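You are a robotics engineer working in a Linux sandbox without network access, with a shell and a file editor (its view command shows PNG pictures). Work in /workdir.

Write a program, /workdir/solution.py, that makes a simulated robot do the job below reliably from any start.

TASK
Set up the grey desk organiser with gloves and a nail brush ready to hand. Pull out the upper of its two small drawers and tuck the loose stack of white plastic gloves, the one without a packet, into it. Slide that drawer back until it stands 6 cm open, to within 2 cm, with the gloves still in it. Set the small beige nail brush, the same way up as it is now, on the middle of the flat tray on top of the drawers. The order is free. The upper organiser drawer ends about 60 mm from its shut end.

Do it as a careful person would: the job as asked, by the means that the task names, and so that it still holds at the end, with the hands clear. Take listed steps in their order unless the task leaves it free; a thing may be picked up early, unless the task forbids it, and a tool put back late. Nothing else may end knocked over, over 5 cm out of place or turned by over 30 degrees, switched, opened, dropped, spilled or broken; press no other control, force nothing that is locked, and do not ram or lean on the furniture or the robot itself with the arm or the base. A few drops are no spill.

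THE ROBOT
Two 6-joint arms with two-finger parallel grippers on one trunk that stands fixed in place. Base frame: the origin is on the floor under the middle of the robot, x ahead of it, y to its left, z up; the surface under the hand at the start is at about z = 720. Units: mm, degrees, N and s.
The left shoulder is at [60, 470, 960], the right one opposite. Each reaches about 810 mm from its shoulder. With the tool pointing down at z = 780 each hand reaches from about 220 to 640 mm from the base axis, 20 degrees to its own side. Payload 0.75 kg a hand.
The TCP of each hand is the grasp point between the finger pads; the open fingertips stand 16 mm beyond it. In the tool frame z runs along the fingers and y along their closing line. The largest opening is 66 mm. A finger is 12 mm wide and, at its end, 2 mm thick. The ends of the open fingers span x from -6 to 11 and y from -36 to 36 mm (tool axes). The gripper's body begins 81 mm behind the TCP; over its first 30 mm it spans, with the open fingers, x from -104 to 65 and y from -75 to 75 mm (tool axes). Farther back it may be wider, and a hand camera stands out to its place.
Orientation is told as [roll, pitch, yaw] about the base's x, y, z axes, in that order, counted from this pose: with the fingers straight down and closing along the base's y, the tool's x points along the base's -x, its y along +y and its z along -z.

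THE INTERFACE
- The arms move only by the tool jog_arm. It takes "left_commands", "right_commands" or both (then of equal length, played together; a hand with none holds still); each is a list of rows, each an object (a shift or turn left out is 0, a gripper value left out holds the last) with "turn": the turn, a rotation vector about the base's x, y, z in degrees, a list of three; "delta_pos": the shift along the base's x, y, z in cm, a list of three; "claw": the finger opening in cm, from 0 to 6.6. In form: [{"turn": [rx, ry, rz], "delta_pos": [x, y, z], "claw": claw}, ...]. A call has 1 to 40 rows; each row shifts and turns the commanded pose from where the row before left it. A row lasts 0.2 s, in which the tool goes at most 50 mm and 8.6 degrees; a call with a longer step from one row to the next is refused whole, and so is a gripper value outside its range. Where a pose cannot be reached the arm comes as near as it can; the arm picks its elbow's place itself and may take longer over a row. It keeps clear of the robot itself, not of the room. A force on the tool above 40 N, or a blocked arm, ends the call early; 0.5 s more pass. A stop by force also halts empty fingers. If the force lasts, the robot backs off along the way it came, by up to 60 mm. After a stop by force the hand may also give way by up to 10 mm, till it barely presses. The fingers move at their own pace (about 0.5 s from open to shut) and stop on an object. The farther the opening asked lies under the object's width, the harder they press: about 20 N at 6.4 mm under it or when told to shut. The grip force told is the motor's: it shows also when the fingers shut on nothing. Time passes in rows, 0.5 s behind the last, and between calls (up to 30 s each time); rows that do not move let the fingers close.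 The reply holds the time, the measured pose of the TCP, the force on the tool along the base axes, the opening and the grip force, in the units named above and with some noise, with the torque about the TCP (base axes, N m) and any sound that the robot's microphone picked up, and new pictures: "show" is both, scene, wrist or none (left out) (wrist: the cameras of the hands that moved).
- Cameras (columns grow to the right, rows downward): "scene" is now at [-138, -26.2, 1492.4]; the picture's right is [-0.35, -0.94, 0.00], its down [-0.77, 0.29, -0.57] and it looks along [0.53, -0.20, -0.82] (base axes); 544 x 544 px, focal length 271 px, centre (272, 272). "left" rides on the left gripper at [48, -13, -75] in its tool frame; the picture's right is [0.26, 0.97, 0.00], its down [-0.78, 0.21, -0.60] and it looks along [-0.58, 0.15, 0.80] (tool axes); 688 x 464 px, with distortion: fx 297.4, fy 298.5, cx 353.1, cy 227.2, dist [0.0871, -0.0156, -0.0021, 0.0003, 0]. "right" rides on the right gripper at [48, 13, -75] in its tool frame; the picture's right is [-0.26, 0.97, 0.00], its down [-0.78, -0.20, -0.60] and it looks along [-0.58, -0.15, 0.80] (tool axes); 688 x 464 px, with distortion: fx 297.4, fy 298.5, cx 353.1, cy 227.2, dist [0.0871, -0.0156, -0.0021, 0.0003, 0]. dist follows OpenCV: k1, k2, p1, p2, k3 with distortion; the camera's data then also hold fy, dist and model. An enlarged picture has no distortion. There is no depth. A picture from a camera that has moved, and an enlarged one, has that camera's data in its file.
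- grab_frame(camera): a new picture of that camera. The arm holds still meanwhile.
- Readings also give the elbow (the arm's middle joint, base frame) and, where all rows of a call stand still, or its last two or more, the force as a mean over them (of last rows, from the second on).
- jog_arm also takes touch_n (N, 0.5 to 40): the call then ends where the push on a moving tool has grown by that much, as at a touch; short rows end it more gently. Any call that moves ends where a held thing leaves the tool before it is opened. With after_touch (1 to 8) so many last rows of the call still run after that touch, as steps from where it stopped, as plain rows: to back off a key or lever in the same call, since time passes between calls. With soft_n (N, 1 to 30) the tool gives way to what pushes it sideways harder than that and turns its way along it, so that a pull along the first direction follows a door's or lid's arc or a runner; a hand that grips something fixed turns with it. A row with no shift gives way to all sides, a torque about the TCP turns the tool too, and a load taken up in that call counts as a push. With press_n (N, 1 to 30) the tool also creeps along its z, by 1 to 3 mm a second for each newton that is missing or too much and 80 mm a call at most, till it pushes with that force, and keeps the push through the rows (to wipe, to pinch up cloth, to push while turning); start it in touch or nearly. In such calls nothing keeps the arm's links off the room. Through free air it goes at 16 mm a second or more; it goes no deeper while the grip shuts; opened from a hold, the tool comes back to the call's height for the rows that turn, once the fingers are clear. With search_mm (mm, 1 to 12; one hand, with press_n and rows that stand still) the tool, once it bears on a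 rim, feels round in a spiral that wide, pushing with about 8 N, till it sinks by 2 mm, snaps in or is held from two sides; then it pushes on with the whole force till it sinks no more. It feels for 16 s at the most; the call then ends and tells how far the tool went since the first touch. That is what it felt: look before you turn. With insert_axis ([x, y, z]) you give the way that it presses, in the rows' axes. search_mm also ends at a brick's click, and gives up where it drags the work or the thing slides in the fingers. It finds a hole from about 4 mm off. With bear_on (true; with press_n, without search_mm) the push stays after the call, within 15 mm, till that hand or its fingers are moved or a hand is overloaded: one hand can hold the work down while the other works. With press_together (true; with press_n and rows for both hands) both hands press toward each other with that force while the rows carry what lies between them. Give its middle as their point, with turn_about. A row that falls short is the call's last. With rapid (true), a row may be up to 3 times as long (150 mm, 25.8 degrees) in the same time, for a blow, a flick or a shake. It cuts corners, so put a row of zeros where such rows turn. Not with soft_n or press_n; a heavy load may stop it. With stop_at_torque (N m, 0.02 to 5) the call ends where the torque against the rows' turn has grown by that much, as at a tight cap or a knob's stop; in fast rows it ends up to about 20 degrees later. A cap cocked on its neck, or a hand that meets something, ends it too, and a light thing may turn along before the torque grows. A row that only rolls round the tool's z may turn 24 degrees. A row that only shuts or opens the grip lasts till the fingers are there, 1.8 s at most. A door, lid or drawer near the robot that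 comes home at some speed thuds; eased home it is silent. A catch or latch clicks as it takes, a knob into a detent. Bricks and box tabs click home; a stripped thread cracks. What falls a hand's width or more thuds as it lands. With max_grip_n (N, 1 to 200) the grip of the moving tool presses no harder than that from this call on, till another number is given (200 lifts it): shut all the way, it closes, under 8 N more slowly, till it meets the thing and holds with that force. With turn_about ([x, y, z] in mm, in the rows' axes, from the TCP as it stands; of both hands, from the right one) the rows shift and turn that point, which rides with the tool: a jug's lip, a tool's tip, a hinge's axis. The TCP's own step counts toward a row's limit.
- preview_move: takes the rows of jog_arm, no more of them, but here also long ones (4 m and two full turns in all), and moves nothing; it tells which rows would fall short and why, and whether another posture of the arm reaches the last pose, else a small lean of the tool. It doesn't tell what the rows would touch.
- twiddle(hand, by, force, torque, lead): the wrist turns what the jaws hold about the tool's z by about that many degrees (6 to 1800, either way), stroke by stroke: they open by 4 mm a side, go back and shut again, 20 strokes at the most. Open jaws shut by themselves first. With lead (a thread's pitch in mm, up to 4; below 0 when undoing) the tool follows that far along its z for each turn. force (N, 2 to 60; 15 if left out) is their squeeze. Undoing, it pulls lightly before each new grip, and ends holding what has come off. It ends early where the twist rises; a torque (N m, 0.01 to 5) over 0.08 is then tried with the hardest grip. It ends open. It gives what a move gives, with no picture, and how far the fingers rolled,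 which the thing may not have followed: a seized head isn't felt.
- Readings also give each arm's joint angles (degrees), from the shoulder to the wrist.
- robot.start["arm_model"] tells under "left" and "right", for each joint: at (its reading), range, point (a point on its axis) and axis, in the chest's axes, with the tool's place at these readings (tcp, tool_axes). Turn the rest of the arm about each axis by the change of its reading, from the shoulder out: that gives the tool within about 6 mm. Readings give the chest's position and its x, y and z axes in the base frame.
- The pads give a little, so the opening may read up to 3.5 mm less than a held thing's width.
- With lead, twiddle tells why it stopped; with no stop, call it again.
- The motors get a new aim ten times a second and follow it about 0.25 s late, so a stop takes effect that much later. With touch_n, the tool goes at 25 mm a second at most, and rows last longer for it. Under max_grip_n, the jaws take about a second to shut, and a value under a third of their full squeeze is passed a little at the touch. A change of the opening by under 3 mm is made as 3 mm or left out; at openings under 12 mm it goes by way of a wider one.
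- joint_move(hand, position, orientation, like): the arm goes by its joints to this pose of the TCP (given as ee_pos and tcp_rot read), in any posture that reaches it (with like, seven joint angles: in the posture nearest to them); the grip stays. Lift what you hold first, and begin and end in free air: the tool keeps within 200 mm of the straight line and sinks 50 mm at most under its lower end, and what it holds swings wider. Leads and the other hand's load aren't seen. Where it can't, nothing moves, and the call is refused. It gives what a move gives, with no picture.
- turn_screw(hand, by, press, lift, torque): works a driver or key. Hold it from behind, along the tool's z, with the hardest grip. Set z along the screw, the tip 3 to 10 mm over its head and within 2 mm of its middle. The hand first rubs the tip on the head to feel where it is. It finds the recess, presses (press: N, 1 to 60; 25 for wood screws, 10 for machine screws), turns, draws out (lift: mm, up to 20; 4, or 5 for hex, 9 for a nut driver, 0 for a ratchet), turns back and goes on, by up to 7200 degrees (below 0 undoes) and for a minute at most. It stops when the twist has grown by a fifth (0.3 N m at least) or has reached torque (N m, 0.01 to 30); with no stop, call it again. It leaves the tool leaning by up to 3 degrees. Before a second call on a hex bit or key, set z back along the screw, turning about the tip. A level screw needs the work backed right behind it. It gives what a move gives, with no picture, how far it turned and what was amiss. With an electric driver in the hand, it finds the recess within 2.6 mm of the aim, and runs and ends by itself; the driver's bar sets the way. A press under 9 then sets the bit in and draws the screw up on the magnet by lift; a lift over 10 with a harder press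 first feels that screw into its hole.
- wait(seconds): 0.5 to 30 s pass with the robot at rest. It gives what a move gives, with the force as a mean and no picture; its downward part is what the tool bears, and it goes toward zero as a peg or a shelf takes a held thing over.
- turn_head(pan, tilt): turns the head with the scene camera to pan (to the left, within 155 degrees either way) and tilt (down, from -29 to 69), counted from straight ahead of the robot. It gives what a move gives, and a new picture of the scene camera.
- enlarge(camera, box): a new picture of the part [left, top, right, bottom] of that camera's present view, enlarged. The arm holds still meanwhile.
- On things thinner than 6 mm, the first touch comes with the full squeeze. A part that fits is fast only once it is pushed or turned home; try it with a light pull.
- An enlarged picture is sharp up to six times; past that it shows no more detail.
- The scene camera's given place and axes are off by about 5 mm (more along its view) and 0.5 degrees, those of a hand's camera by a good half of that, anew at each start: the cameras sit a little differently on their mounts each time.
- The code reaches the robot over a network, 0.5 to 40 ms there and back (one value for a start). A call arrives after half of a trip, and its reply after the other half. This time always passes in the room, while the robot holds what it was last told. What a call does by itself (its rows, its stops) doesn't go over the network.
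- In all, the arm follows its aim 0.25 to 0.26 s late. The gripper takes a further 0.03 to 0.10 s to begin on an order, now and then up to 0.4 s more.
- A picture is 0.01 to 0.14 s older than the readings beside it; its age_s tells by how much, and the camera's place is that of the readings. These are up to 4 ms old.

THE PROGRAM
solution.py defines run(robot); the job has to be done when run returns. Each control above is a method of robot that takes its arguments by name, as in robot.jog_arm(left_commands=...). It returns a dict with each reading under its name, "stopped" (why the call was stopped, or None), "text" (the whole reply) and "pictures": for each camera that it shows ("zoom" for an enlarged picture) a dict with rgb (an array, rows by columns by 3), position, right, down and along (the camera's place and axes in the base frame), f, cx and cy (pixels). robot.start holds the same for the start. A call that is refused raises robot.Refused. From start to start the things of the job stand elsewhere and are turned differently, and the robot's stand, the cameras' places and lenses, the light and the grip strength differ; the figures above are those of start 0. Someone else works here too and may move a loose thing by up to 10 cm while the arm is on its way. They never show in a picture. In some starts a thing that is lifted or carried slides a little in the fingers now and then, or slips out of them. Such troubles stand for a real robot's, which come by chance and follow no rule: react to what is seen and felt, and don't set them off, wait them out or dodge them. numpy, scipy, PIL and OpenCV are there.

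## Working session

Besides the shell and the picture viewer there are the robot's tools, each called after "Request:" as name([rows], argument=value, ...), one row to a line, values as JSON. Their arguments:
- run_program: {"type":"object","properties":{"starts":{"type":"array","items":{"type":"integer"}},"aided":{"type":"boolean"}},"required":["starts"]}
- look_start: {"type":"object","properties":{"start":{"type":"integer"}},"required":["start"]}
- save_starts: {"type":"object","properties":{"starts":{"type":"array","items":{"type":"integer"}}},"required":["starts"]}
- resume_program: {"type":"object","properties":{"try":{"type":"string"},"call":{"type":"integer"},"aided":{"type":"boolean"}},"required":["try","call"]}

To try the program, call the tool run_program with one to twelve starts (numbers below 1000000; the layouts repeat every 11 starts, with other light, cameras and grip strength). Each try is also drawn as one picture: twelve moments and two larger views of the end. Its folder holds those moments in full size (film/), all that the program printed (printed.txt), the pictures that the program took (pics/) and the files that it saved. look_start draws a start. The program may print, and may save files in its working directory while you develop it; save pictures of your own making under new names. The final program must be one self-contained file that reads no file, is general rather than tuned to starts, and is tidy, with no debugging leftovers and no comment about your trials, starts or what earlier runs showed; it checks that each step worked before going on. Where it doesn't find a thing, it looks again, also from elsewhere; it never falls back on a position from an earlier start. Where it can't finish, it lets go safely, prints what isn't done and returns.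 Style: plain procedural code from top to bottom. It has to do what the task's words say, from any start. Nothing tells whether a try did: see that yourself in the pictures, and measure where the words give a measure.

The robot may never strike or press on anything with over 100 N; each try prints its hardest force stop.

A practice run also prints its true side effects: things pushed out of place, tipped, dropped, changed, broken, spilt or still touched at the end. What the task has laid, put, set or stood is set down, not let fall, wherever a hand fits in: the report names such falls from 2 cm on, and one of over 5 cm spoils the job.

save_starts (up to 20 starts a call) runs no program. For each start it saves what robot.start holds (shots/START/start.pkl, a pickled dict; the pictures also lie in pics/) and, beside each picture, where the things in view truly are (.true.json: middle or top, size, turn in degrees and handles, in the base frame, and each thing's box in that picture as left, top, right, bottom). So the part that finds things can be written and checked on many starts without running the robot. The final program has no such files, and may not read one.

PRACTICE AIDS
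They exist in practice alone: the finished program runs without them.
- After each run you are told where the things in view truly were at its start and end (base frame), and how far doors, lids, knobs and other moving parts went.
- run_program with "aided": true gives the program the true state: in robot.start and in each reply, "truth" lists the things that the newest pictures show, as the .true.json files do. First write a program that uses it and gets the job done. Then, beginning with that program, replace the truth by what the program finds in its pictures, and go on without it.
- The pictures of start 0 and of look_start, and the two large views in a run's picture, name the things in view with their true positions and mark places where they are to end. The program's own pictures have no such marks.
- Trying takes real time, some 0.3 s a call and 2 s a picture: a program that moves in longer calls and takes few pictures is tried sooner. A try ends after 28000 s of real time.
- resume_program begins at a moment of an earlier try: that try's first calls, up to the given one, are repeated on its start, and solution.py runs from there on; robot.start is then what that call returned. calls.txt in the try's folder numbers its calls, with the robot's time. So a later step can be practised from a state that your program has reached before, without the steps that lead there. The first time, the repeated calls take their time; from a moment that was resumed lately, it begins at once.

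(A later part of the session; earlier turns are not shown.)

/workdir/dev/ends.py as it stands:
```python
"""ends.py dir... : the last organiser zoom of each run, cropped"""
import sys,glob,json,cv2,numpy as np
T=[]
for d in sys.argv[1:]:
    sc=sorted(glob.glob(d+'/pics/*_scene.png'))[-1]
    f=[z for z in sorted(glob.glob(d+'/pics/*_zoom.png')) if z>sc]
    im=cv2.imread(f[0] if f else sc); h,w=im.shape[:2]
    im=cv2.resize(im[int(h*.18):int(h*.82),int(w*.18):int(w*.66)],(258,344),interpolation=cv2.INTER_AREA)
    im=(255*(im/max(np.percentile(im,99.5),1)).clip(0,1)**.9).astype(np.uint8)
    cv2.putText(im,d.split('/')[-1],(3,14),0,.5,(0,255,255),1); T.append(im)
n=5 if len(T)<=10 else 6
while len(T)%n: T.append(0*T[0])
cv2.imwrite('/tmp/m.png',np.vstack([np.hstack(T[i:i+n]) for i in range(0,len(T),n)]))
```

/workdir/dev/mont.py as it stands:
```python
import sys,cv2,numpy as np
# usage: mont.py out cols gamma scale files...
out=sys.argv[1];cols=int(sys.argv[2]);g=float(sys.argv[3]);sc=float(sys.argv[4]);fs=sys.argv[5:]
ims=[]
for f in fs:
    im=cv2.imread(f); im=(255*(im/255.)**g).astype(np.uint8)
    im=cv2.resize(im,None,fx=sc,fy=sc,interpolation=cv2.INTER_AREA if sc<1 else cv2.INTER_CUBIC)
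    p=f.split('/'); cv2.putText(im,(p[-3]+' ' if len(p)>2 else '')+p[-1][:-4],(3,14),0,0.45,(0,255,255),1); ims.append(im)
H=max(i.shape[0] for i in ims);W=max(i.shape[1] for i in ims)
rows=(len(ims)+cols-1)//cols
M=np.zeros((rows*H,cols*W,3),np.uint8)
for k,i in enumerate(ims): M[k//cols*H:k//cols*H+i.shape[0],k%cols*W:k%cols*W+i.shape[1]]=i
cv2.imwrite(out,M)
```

View /tmp/m.png

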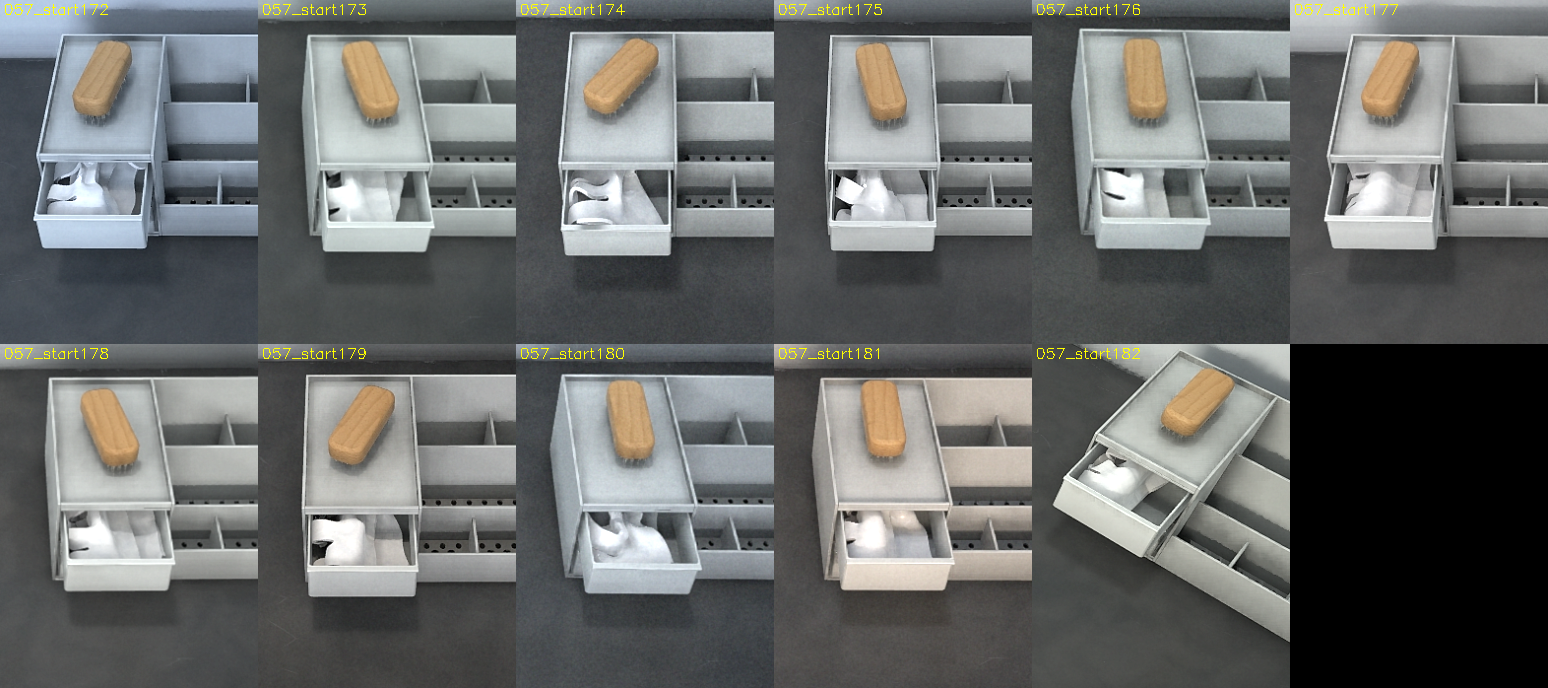

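View /workdir/runs/057_start174/film.png

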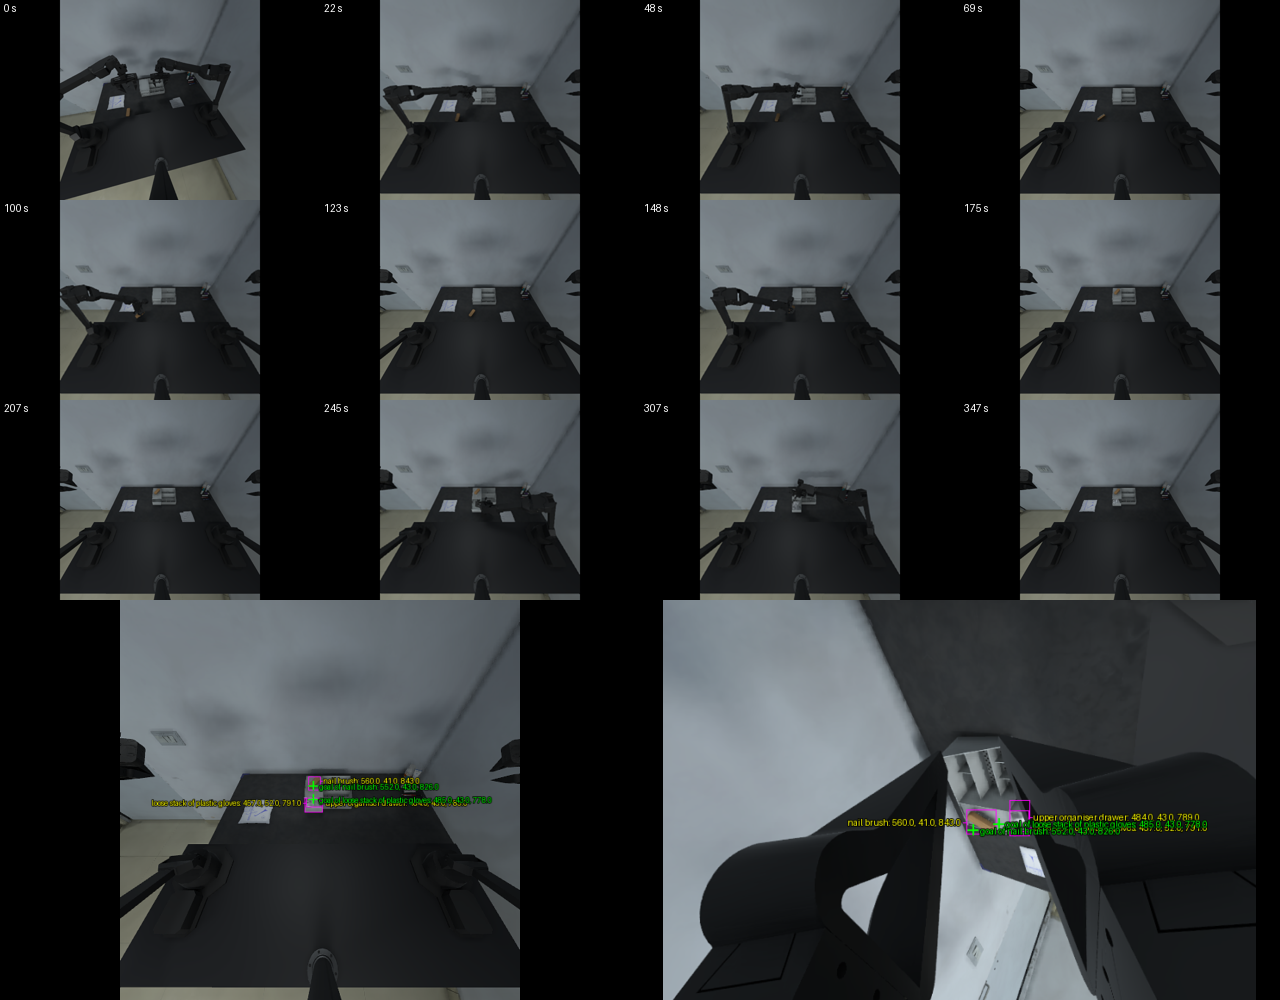

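Request:
run_program(starts=[183,184,185,186,187,188,189,190,191,192,193,204])

```text
start 183: the program ran to its end; ended at 289 s after 207 calls; force stops 0; side effects: none; picture: runs/058_start183/film.png
truly, at the start (base frame, mm): upper organiser drawer middle [651.0, 138.0, 789.0], slid to 0.0 (shut 0.0, open 145.0); loose stack of plastic gloves middle [329.0, -143.0, 723.0], its own corners [[272.0, -76.0, 722.0], [270.0, -209.0, 723.0], [409.0, -199.0, 723.0], [389.0, -68.0, 722.0]], 100% lying open; nail brush middle [581.0, 253.0, 737.0], turned 22.0 degrees; top tray of the organiser top [656.0, 138.0, 826.0], turned -90.0 degrees; lower organiser drawer middle [651.0, 138.0, 739.0], slid to 0.0 (shut 0.0, open 145.0); desk organiser middle [656.0, 50.0, 776.0], turned -90.0 degrees
truly, at the end (base frame, mm): upper organiser drawer middle [585.0, 138.0, 789.0], slid to 65.7 (shut 0.0, open 145.0); loose stack of plastic gloves middle [563.0, 149.0, 792.0], its own corners [[502.0, 109.0, 782.0], [505.0, 124.0, 787.0], [642.0, 138.0, 785.0], [617.0, 93.0, 782.0]], 75% lying open; upper drawer top [586.0, 138.0, 778.0], turned -90.0 degrees; nail brush middle [654.0, 138.0, 843.0], turned -2.0 degrees; top tray of the organiser top [655.0, 138.0, 826.0], turned -90.0 degrees
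truly, parts that move: upper organiser drawer slides from 0 (shut) to 145 (open) mm: 0 at the start, 0 to 145 on the way, 65.7 at the end; lower organiser drawer slides from 0 (shut) to 145 (open) mm: 0 at the start, 0 to 0 on the way, 0 at the end
Done.

start 184: the program ran to its end; ended at 223 s after 149 calls; force stops 0; side effects: none; picture: runs/058_start184/film.png
truly, at the start (base frame, mm): upper organiser drawer middle [545.0, -139.0, 789.0], slid to 0.0 (shut 0.0, open 145.0); loose stack of plastic gloves middle [279.0, -343.0, 723.0], its own corners [[222.0, -276.0, 722.0], [219.0, -409.0, 723.0], [359.0, -399.0, 723.0], [339.0, -268.0, 722.0]], 100% lying open; nail brush middle [275.0, -73.0, 737.0], turned -4.0 degrees; top tray of the organiser top [550.0, -139.0, 826.0], turned -90.0 degrees; lower organiser drawer middle [545.0, -139.0, 739.0], slid to 0.0 (shut 0.0, open 145.0)
truly, at the end (base frame, mm): upper organiser drawer middle [490.0, -140.0, 789.0], slid to 58.2 (shut 0.0, open 145.0); loose stack of plastic gloves middle [473.0, -128.0, 791.0], its own corners [[431.0, -180.0, 782.0], [418.0, -167.0, 784.0], [544.0, -155.0, 799.0], [522.0, -114.0, 782.0]], 65% lying open; upper drawer top [491.0, -140.0, 778.0], turned -90.0 degrees; nail brush middle [553.0, -142.0, 843.0], turned 179.0 degrees; top tray of the organiser top [554.0, -140.0, 826.0], turned -90.0 degrees
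truly, parts that move: upper organiser drawer slides from 0 (shut) to 145 (open) mm: 0 at the start, 0 to 144.7 on the way, 58.2 at the end; lower organiser drawer slides from 0 (shut) to 145 (open) mm: 0 at the start, 0 to 0.7 on the way, 0.7 at the end
Done.

start 185: the program ran to its end; ended at 371 s after 249 calls; force stops 0; side effects: none; picture: runs/058_start185/film.png
truly, at the start (base frame, mm): upper organiser drawer middle [545.0, 44.0, 789.0], slid to 0.0 (shut 0.0, open 145.0); loose stack of plastic gloves middle [279.0, -293.0, 723.0], its own corners [[222.0, -226.0, 722.0], [219.0, -359.0, 723.0], [359.0, -349.0, 723.0], [339.0, -218.0, 722.0]], 100% lying open; nail brush middle [269.0, 247.0, 737.0], turned 175.0 degrees; top tray of the organiser top [550.0, 44.0, 826.0], turned -90.0 degrees; lower organiser drawer middle [545.0, 44.0, 739.0], slid to 0.0 (shut 0.0, open 145.0); desk organiser middle [550.0, -44.0, 776.0], turned -90.0 degrees; packet of large gloves middle [461.0, 392.0, 723.0], its own corners [[348.0, 299.0, 721.0], [463.0, 305.0, 720.0], [463.0, 480.0, 720.0], [349.0, 484.0, 726.0]], 75% lying open
truly, at the end (base frame, mm): upper organiser drawer middle [483.0, 40.0, 789.0], slid to 62.0 (shut 0.0, open 145.0); loose stack of plastic gloves middle [469.0, 24.0, 791.0], its own corners [[427.0, 21.0, 782.0], [412.0, -9.0, 802.0], [546.0, 8.0, 800.0], [516.0, 87.0, 792.0]], 78% lying open; upper drawer top [484.0, 40.0, 778.0], turned -85.0 degrees; nail brush middle [553.0, 44.0, 843.0], turned -7.0 degrees; top tray of the organiser top [550.0, 45.0, 826.0], turned -85.0 degrees
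truly, parts that move: upper organiser drawer slides from 0 (shut) to 145 (open) mm: 0 at the start, 0 to 145 on the way, 62 at the end; lower organiser drawer slides from 0 (shut) to 145 (open) mm: 0 at the start, 0 to 0.2 on the way, 0.1 at the end
Setback: the fingers caught only the gloves' upper half
Done.

start 186: the program ran to its end; ended at 286 s after 198 calls; force stops 0; side effects: none; picture: runs/058_start186/film.png
truly, at the start (base frame, mm): upper organiser drawer middle [545.0, -17.0, 789.0], slid to 0.0 (shut 0.0, open 145.0); loose stack of plastic gloves middle [279.0, -343.0, 723.0], its own corners [[222.0, -276.0, 722.0], [220.0, -409.0, 723.0], [359.0, -399.0, 723.0], [339.0, -268.0, 722.0]], 100% lying open; nail brush middle [240.0, 20.0, 737.0], turned 154.0 degrees; top tray of the organiser top [550.0, -17.0, 826.0], turned -90.0 degrees; lower organiser drawer middle [545.0, -17.0, 739.0], slid to 0.0 (shut 0.0, open 145.0); desk organiser middle [550.0, -105.0, 776.0], turned -90.0 degrees; packet of large gloves middle [461.0, 342.0, 723.0], its own corners [[347.0, 250.0, 721.0], [463.0, 255.0, 720.0], [463.0, 430.0, 720.0], [349.0, 434.0, 726.0]], 75% lying open
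truly, at the end (base frame, mm): upper organiser drawer middle [487.0, -17.0, 789.0], slid to 60.3 (shut 0.0, open 145.0); loose stack of plastic gloves middle [478.0, -25.0, 789.0], its own corners [[469.0, -12.0, 782.0], [419.0, -60.0, 788.0], [552.0, -29.0, 785.0], [568.0, -47.0, 782.0]], 81% lying open; upper drawer top [488.0, -17.0, 778.0], turned -91.0 degrees; nail brush middle [554.0, -16.0, 843.0], turned 12.0 degrees; top tray of the organiser top [552.0, -17.0, 826.0], turned -91.0 degrees
truly, parts that move: upper organiser drawer slides from 0 (shut) to 145 (open) mm: 0 at the start, 0 to 145 on the way, 60.3 at the end; lower organiser drawer slides from 0 (shut) to 145 (open) mm: 0 at the start, 0 to 0 on the way, 0 at the end
Done.

start 187: the program ran to its end; ended at 307 s after 198 calls; force stops 0; side effects: none; picture: runs/058_start187/film.png
truly, at the start (base frame, mm): upper organiser drawer middle [545.0, -163.0, 789.0], slid to 0.0 (shut 0.0, open 145.0); loose stack of plastic gloves middle [279.0, -293.0, 723.0], its own corners [[222.0, -226.0, 722.0], [219.0, -359.0, 723.0], [359.0, -349.0, 723.0], [339.0, -218.0, 722.0]], 100% lying open; nail brush middle [415.0, 83.0, 737.0], turned 172.0 degrees; top tray of the organiser top [550.0, -163.0, 826.0], turned -90.0 degrees; lower organiser drawer middle [545.0, -163.0, 739.0], slid to 0.0 (shut 0.0, open 145.0); desk organiser middle [550.0, -251.0, 776.0], turned -90.0 degrees
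truly, at the end (base frame, mm): upper organiser drawer middle [488.0, -163.0, 789.0], slid to 58.6 (shut 0.0, open 145.0); loose stack of plastic gloves middle [469.0, -152.0, 792.0], its own corners [[430.0, -207.0, 782.0], [418.0, -195.0, 784.0], [544.0, -154.0, 797.0], [516.0, -145.0, 782.0]], 64% lying open; upper drawer top [489.0, -163.0, 778.0], turned -90.0 degrees; nail brush middle [554.0, -163.0, 843.0], turned 180.0 degrees; top tray of the organiser top [551.0, -163.0, 826.0], turned -90.0 degrees
truly, parts that move: upper organiser drawer slides from 0 (shut) to 145 (open) mm: 0 at the start, 0 to 144.9 on the way, 58.6 at the end; lower organiser drawer slides from 0 (shut) to 145 (open) mm: 0 at the start, 0 to 0.2 on the way, 0.2 at the end
Done.

start 188: the program ran to its end; ended at 304 s after 221 calls; force stops 0; side effects: none; picture: runs/058_start188/film.png
truly, at the start (base frame, mm): upper organiser drawer middle [642.0, 138.0, 789.0], slid to 0.0 (shut 0.0, open 145.0); loose stack of plastic gloves middle [329.0, -143.0, 723.0], its own corners [[272.0, -76.0, 722.0], [270.0, -209.0, 723.0], [409.0, -199.0, 723.0], [389.0, -68.0, 722.0]], 100% lying open; nail brush middle [365.0, 195.0, 737.0], turned -160.0 degrees; top tray of the organiser top [647.0, 138.0, 826.0], turned -90.0 degrees
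truly, at the end (base frame, mm): upper organiser drawer middle [579.0, 137.0, 789.0], slid to 64.2 (shut 0.0, open 145.0); loose stack of plastic gloves middle [558.0, 151.0, 794.0], its own corners [[514.0, 107.0, 782.0], [517.0, 103.0, 784.0], [632.0, 145.0, 782.0], [618.0, 149.0, 782.0]], 61% lying open; upper drawer top [580.0, 137.0, 778.0], turned -90.0 degrees; nail brush middle [649.0, 137.0, 843.0], turned -12.0 degrees; top tray of the organiser top [648.0, 137.0, 826.0], turned -90.0 degrees
truly, parts that move: upper organiser drawer slides from 0 (shut) to 145 (open) mm: 0 at the start, 0 to 145 on the way, 64.2 at the end; lower organiser drawer slides from 0 (shut) to 145 (open) mm: 0 at the start, 0 to 0 on the way, 0 at the end
Done.

start 189: the program ran to its end; ended at 239 s after 163 calls; force stops 0; side effects: none; picture: runs/058_start189/film.png
truly, at the start (base frame, mm): upper organiser drawer middle [595.0, -122.0, 789.0], slid to 0.0 (shut 0.0, open 145.0); loose stack of plastic gloves middle [329.0, -293.0, 723.0], its own corners [[272.0, -226.0, 722.0], [269.0, -359.0, 723.0], [409.0, -349.0, 723.0], [389.0, -218.0, 722.0]], 100% lying open; nail brush middle [327.0, -42.0, 737.0], turned 59.0 degrees; top tray of the organiser top [600.0, -122.0, 826.0], turned -90.0 degrees; desk organiser middle [600.0, -210.0, 776.0], turned -90.0 degrees
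truly, at the end (base frame, mm): upper organiser drawer middle [537.0, -123.0, 789.0], slid to 58.2 (shut 0.0, open 145.0); loose stack of plastic gloves middle [521.0, -112.0, 789.0], its own corners [[478.0, -167.0, 782.0], [460.0, -146.0, 785.0], [595.0, -134.0, 785.0], [593.0, -146.0, 783.0]], 77% lying open; upper drawer top [538.0, -123.0, 778.0], turned -90.0 degrees; nail brush middle [601.0, -122.0, 843.0], turned -1.0 degrees; top tray of the organiser top [600.0, -122.0, 826.0], turned -90.0 degrees
truly, parts that move: upper organiser drawer slides from 0 (shut) to 145 (open) mm: 0 at the start, 0 to 145 on the way, 58.2 at the end; lower organiser drawer slides from 0 (shut) to 145 (open) mm: 0 at the start, 0 to 0.2 on the way, 0.2 at the end
Done.

start 190: the program ran to its end; ended at 256 s after 177 calls; force stops 0; side effects: none; picture: runs/058_start190/film.png
truly, at the start (base frame, mm): upper organiser drawer middle [545.0, -15.0, 789.0], slid to 0.0 (shut 0.0, open 145.0); loose stack of plastic gloves middle [279.0, -393.0, 723.0], its own corners [[222.0, -326.0, 722.0], [220.0, -459.0, 723.0], [359.0, -449.0, 723.0], [339.0, -318.0, 722.0]], 100% lying open; nail brush middle [245.0, 206.0, 737.0], turned -19.0 degrees; top tray of the organiser top [550.0, -15.0, 826.0], turned -90.0 degrees; desk organiser middle [550.0, -103.0, 776.0], turned -90.0 degrees; lower organiser drawer middle [545.0, -15.0, 739.0], slid to 0.0 (shut 0.0, open 145.0)
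truly, at the end (base frame, mm): upper organiser drawer middle [486.0, -15.0, 789.0], slid to 61.5 (shut 0.0, open 145.0); loose stack of plastic gloves middle [470.0, -6.0, 792.0], its own corners [[415.0, -53.0, 782.0], [402.0, -9.0, 783.0], [537.0, -38.0, 785.0], [532.0, -53.0, 782.0]], 74% lying open; upper drawer top [487.0, -15.0, 778.0], turned -90.0 degrees; nail brush middle [552.0, -18.0, 843.0], turned 155.0 degrees; top tray of the organiser top [552.0, -15.0, 826.0], turned -90.0 degrees
truly, parts that move: upper organiser drawer slides from 0 (shut) to 145 (open) mm: 0 at the start, 0 to 145 on the way, 61.5 at the end; lower organiser drawer slides from 0 (shut) to 145 (open) mm: 0 at the start, 0 to 0.4 on the way, 0.4 at the end
Done.

start 191: the program ran to its end; ended at 342 s after 252 calls; force stops 0; side effects: none; picture: runs/058_start191/film.png
truly, at the start (base frame, mm): upper organiser drawer middle [545.0, -211.0, 789.0], slid to 0.0 (shut 0.0, open 145.0); loose stack of plastic gloves middle [279.0, -393.0, 723.0], its own corners [[222.0, -326.0, 722.0], [220.0, -459.0, 723.0], [359.0, -449.0, 723.0], [339.0, -318.0, 722.0]], 100% lying open; nail brush middle [474.0, -49.0, 737.0], turned 95.0 degrees; top tray of the organiser top [550.0, -211.0, 826.0], turned -90.0 degrees; desk organiser middle [550.0, -299.0, 776.0], turned -90.0 degrees; lower organiser drawer middle [545.0, -211.0, 739.0], slid to 0.0 (shut 0.0, open 145.0)
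truly, at the end (base frame, mm): upper organiser drawer middle [489.0, -211.0, 789.0], slid to 55.8 (shut 0.0, open 145.0); loose stack of plastic gloves middle [472.0, -204.0, 791.0], its own corners [[417.0, -248.0, 782.0], [413.0, -231.0, 793.0], [530.0, -242.0, 785.0], [534.0, -250.0, 782.0]], 73% lying open; nail brush middle [555.0, -211.0, 843.0], turned 180.0 degrees; top tray of the organiser top [550.0, -211.0, 826.0], turned -90.0 degrees
truly, parts that move: upper organiser drawer slides from 0 (shut) to 145 (open) mm: 0 at the start, 0 to 142.9 on the way, 55.8 at the end; lower organiser drawer slides from 0 (shut) to 145 (open) mm: 0 at the start, 0 to 0.2 on the way, 0.1 at the end
Setback: the right arm was stopped: stopped in row 7 (right hand): the held thing left the tool; the commanded pose is now the measured one
Done.

start 192: the program ran to its end; ended at 220 s after 160 calls; force stops 0; side effects: none; picture: runs/058_start192/film.png
truly, at the start (base frame, mm): upper organiser drawer middle [595.0, -189.0, 789.0], slid to 0.0 (shut 0.0, open 145.0); loose stack of plastic gloves middle [329.0, -393.0, 723.0], its own corners [[272.0, -326.0, 722.0], [270.0, -459.0, 723.0], [409.0, -449.0, 723.0], [389.0, -318.0, 722.0]], 100% lying open; nail brush middle [456.0, 75.0, 737.0], turned -81.0 degrees; top tray of the organiser top [600.0, -189.0, 826.0], turned -90.0 degrees; desk organiser middle [600.0, -277.0, 776.0], turned -90.0 degrees; lower organiser drawer middle [595.0, -189.0, 739.0], slid to 0.0 (shut 0.0, open 145.0)
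truly, at the end (base frame, mm): upper organiser drawer middle [538.0, -189.0, 789.0], slid to 59.0 (shut 0.0, open 145.0); loose stack of plastic gloves middle [519.0, -179.0, 791.0], its own corners [[464.0, -230.0, 782.0], [457.0, -201.0, 786.0], [594.0, -195.0, 784.0], [581.0, -232.0, 782.0]], 80% lying open; nail brush middle [604.0, -188.0, 843.0], turned -180.0 degrees; top tray of the organiser top [602.0, -189.0, 826.0], turned -90.0 degrees
truly, parts that move: upper organiser drawer slides from 0 (shut) to 145 (open) mm: 0 at the start, 0 to 145 on the way, 59 at the end; lower organiser drawer slides from 0 (shut) to 145 (open) mm: 0 at the start, 0 to 0.1 on the way, 0.1 at the end
Done.

start 193: the program ran to its end; ended at 253 s after 174 calls; force stops 0; side effects: none; picture: runs/058_start193/film.png
truly, at the start (base frame, mm): upper organiser drawer middle [578.0, -525.0, 789.0], slid to 0.0 (shut 0.0, open 145.0); loose stack of plastic gloves middle [132.0, -475.0, 723.0], its own corners [[139.0, -388.0, 722.0], [43.0, -479.0, 723.0], [149.0, -571.0, 723.0], [227.0, -465.0, 722.0]], 100% lying open; nail brush middle [426.0, -303.0, 737.0], turned 138.0 degrees; top tray of the organiser top [582.0, -528.0, 826.0], turned -135.0 degrees; glue stick middle [197.0, -935.0, 768.0], turned -115.0 degrees; pen middle [112.0, -904.0, 725.0], turned -139.0 degrees; pen middle [87.0, -886.0, 725.0], turned -129.0 degrees; lid middle [223.0, -1064.0, 810.0], turned -175.0 degrees; marker pen middle [129.0, -936.0, 729.0], turned -132.0 degrees; antiseptic tube middle [173.0, -1029.0, 776.0], turned -165.0 degrees; eraser middle [141.0, -983.0, 726.0], turned -143.0 degrees; pill bottle middle [223.0, -1064.0, 768.0], turned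 -175.0 degrees
truly, at the end (base frame, mm): upper organiser drawer middle [537.0, -484.0, 789.0], slid to 57.8 (shut 0.0, open 145.0); loose stack of plastic gloves middle [530.0, -465.0, 789.0], its own corners [[456.0, -466.0, 782.0], [469.0, -435.0, 796.0], [568.0, -529.0, 788.0], [538.0, -547.0, 784.0]], 82% lying open; upper drawer top [538.0, -485.0, 778.0], turned -135.0 degrees; nail brush middle [580.0, -526.0, 843.0], turned 135.0 degrees; top tray of the organiser top [581.0, -529.0, 826.0], turned -135.0 degrees
truly, parts that move: upper organiser drawer slides from 0 (shut) to 145 (open) mm: 0 at the start, 0 to 145 on the way, 57.8 at the end; lower organiser drawer slides from 0 (shut) to 145 (open) mm: 0 at the start, 0 to 0.1 on the way, 0 at the end
Done.

start 204: the program ran to its end; ended at 256 s after 177 calls; force stops 0; side effects: none; picture: runs/058_start204/film.png
truly, at the start (base frame, mm): upper organiser drawer middle [578.0, -525.0, 789.0], slid to 0.0 (shut 0.0, open 145.0); loose stack of plastic gloves middle [132.0, -475.0, 723.0], its own corners [[139.0, -388.0, 722.0], [43.0, -479.0, 723.0], [149.0, -571.0, 723.0], [227.0, -465.0, 722.0]], 100% lying open; nail brush middle [426.0, -303.0, 737.0], turned 138.0 degrees; top tray of the organiser top [582.0, -528.0, 826.0], turned -135.0 degrees; glue stick middle [197.0, -935.0, 768.0], turned -115.0 degrees; pen middle [112.0, -904.0, 725.0], turned -139.0 degrees; pen middle [87.0, -886.0, 725.0], turned -129.0 degrees; marker pen middle [129.0, -936.0, 729.0], turned -132.0 degrees; lid middle [223.0, -1064.0, 810.0], turned -175.0 degrees; antiseptic tube middle [173.0, -1029.0, 776.0], turned -165.0 degrees; eraser middle [141.0, -983.0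, 726.0], turned -143.0 degrees; pill bottle middle [223.0, -1064.0, 768.0], turned -175.0 degrees
truly, at the end (base frame, mm): upper organiser drawer middle [536.0, -484.0, 789.0], slid to 57.6 (shut 0.0, open 145.0); loose stack of plastic gloves middle [533.0, -464.0, 793.0], its own corners [[520.0, -406.0, 782.0], [464.0, -438.0, 790.0], [543.0, -545.0, 782.0], [596.0, -491.0, 787.0]], 70% lying open; upper drawer top [537.0, -484.0, 778.0], turned -135.0 degrees; nail brush middle [578.0, -526.0, 843.0], turned 136.0 degrees; top tray of the organiser top [581.0, -528.0, 826.0], turned -135.0 degrees
truly, parts that move: upper organiser drawer slides from 0 (shut) to 145 (open) mm: 0 at the start, 0 to 145 on the way, 57.6 at the end; lower organiser drawer slides from 0 (shut) to 145 (open) mm: 0 at the start, 0 to 0.5 on the way, 0.5 at the end
Done.
```

```bash
cd /workdir; python dev/ends.py runs/058_*; cp /tmp/m.png /tmp/e.png; ls runs/058_start185/pics | grep -E "zoom.png|scene.png" | tr '\n' ' '
```

```text
000_scene.png 009_scene.png 010_zoom.png 011_zoom.png 013_zoom.png 054_zoom.png 078_scene.png 079_zoom.png 080_zoom.png 081_zoom.png 110_scene.png 111_zoom.png 112_zoom.png 113_zoom.png 119_zoom.png 129_scene.png 130_zoom.png 131_zoom.png 132_zoom.png 180_scene.png 181_zoom.png 182_zoom.png 183_zoom.png 204_zoom.png 213_scene.png 214_zoom.png 215_zoom.png 220_zoom.png 230_scene.png 231_zoom.png 232_zoom.png 237_zoom.png 247_scene.png 248_zoom.png 249_zoom.png 254_zoom.png 264_scene.png 265_zoom.png 266_zoom.png 271_zoom.png 280_scene.png 281_zoom.png 282_zoom.png 
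```

View /tmp/e.png

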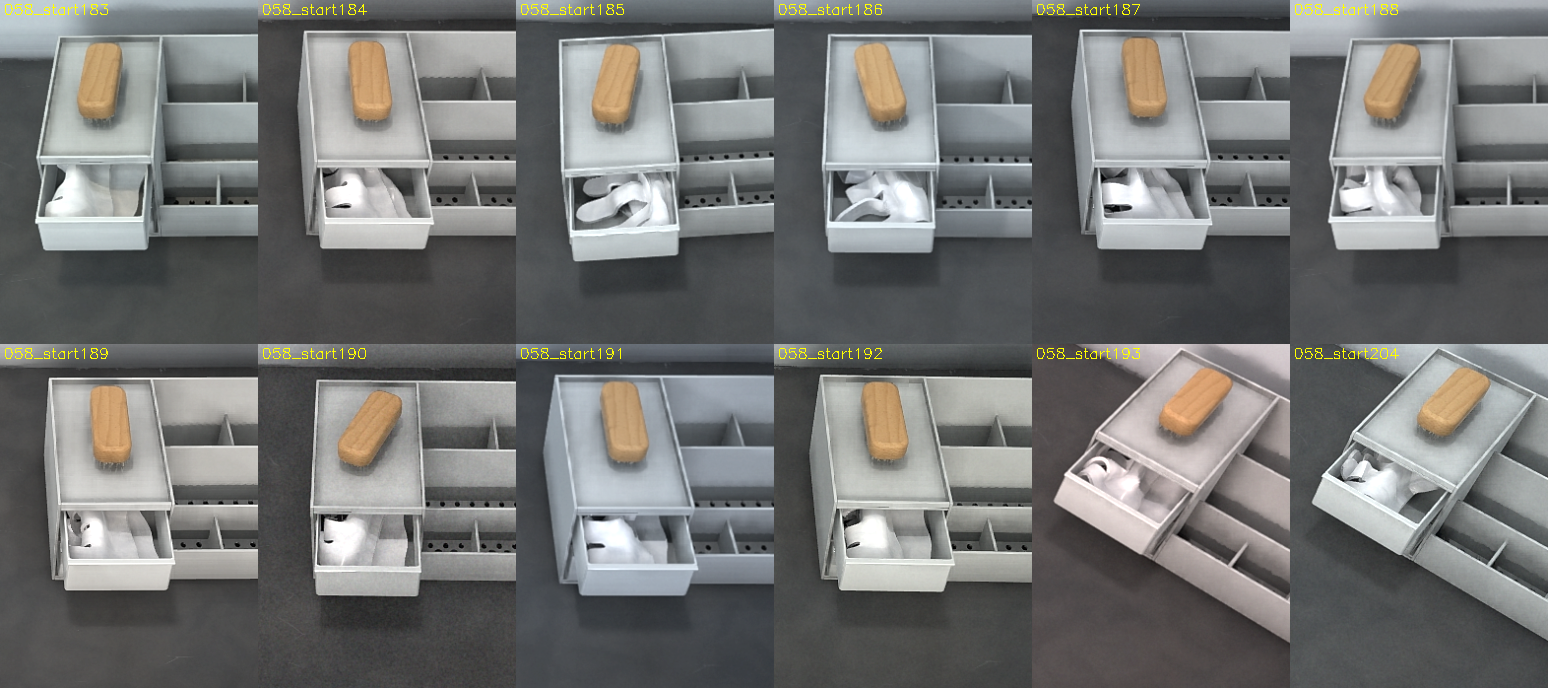

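```bash
cd /workdir && P=runs/058_start185/pics; python dev/mont.py /tmp/m.png 4 0.8 0.7 $P/130_zoom.png $P/183_zoom.png $P/204_zoom.png $P/214_zoom.png $P/220_zoom.png $P/231_zoom.png $P/248_zoom.png $P/265_zoom.png
```

```text
(no output)
```

View /tmp/m.png

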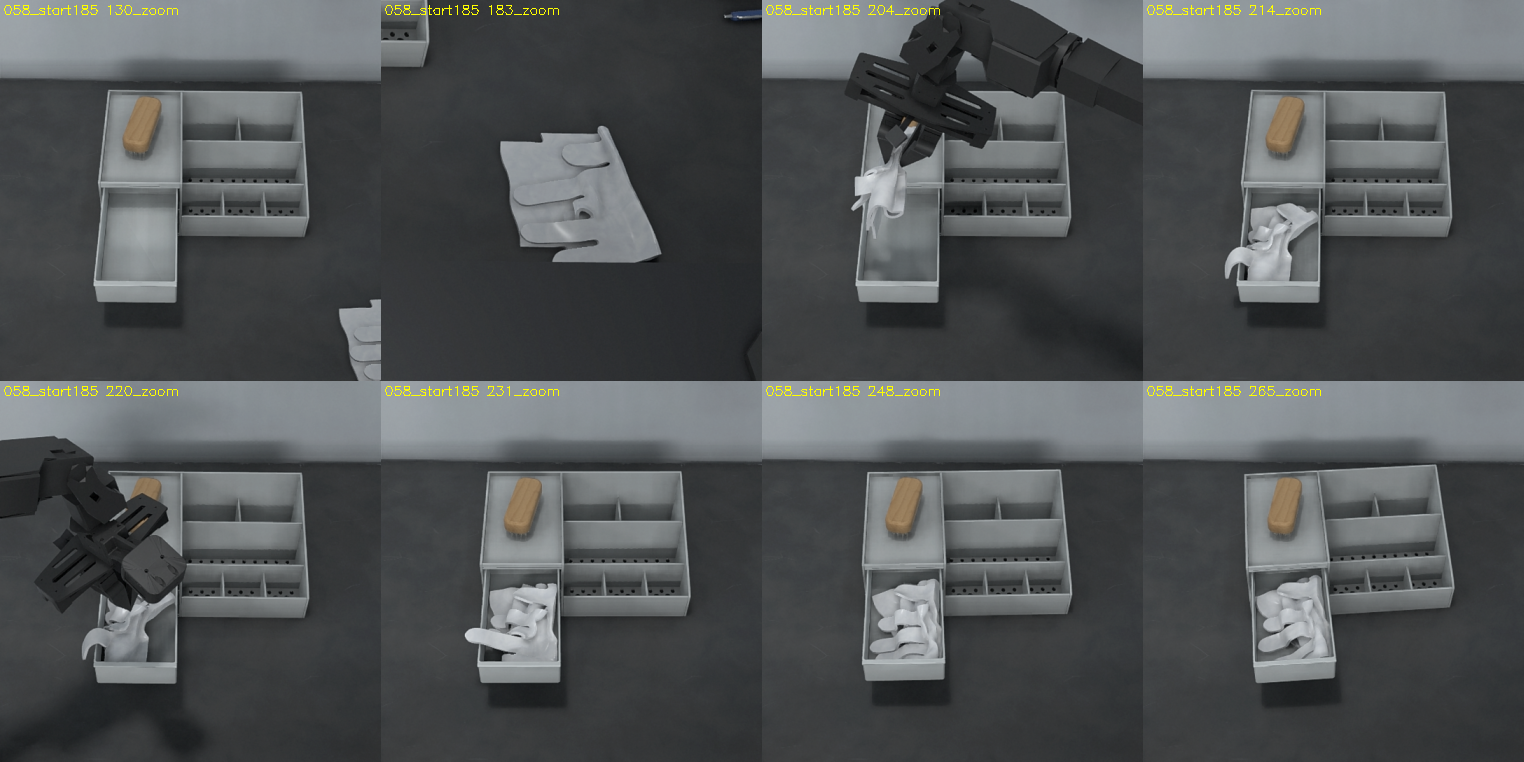

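```bash
cd /workdir && for d in runs/0[3-5]*; do f=$d/out.txt; [ -f $f ] || f=$d/printed.txt; [ -f $f ] && grep -h "^Setback" $f | cut -c1-60 | sed 's/row [0-9]*/row/; s/left\|right/X/g' | sort -u | sed "s|\$| $d|"; done | awk '{d=$NF; $NF=""; n[$0]++; e[$0]=d} END {for (k in n) print n[k], k, e[k]}' | sort -rn | head -30; cmp solution.py dev/built_057.py && echo same
```

```text
11 Setback: the X arm was stopped: stopped in row (X  runs/058_start191
6 Setback: the X arm was stopped: stopped in row (X ha  runs/057_start172
3 Setback: the fingers caught only the gloves' upper half  runs/058_start185
3 Setback: the X hand's views of the organiser don't agree  runs/056_start1117
3 Setback: the X hand found nothing to bear on  runs/057_start174
3 Setback: no arm can reach the drawer  runs/043_start163
2 Setback: the gloves have been moved  runs/056_start1128
2 Setback: the brush lies otherwise than it seemed  runs/057_start174
2 Setback: the brush is not where it was  runs/039_start105
2 Setback: no arm can get at the gloves  runs/056_start1117
1 Setback: the fingers missed the drawer's lip  runs/051_start1076
1 Setback: the brush does not lie as it did  runs/040_start105
1 Setback: the X arm was stopped: stopped in row (X h  runs/057_start174
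1 Setback: the X arm was stopped: stopped (X hand): the  runs/034_start62
1 Setback: the X arm has no free way  runs/034_start62
1 Setback: no arm can roll the brush over  runs/041_start139
same
```

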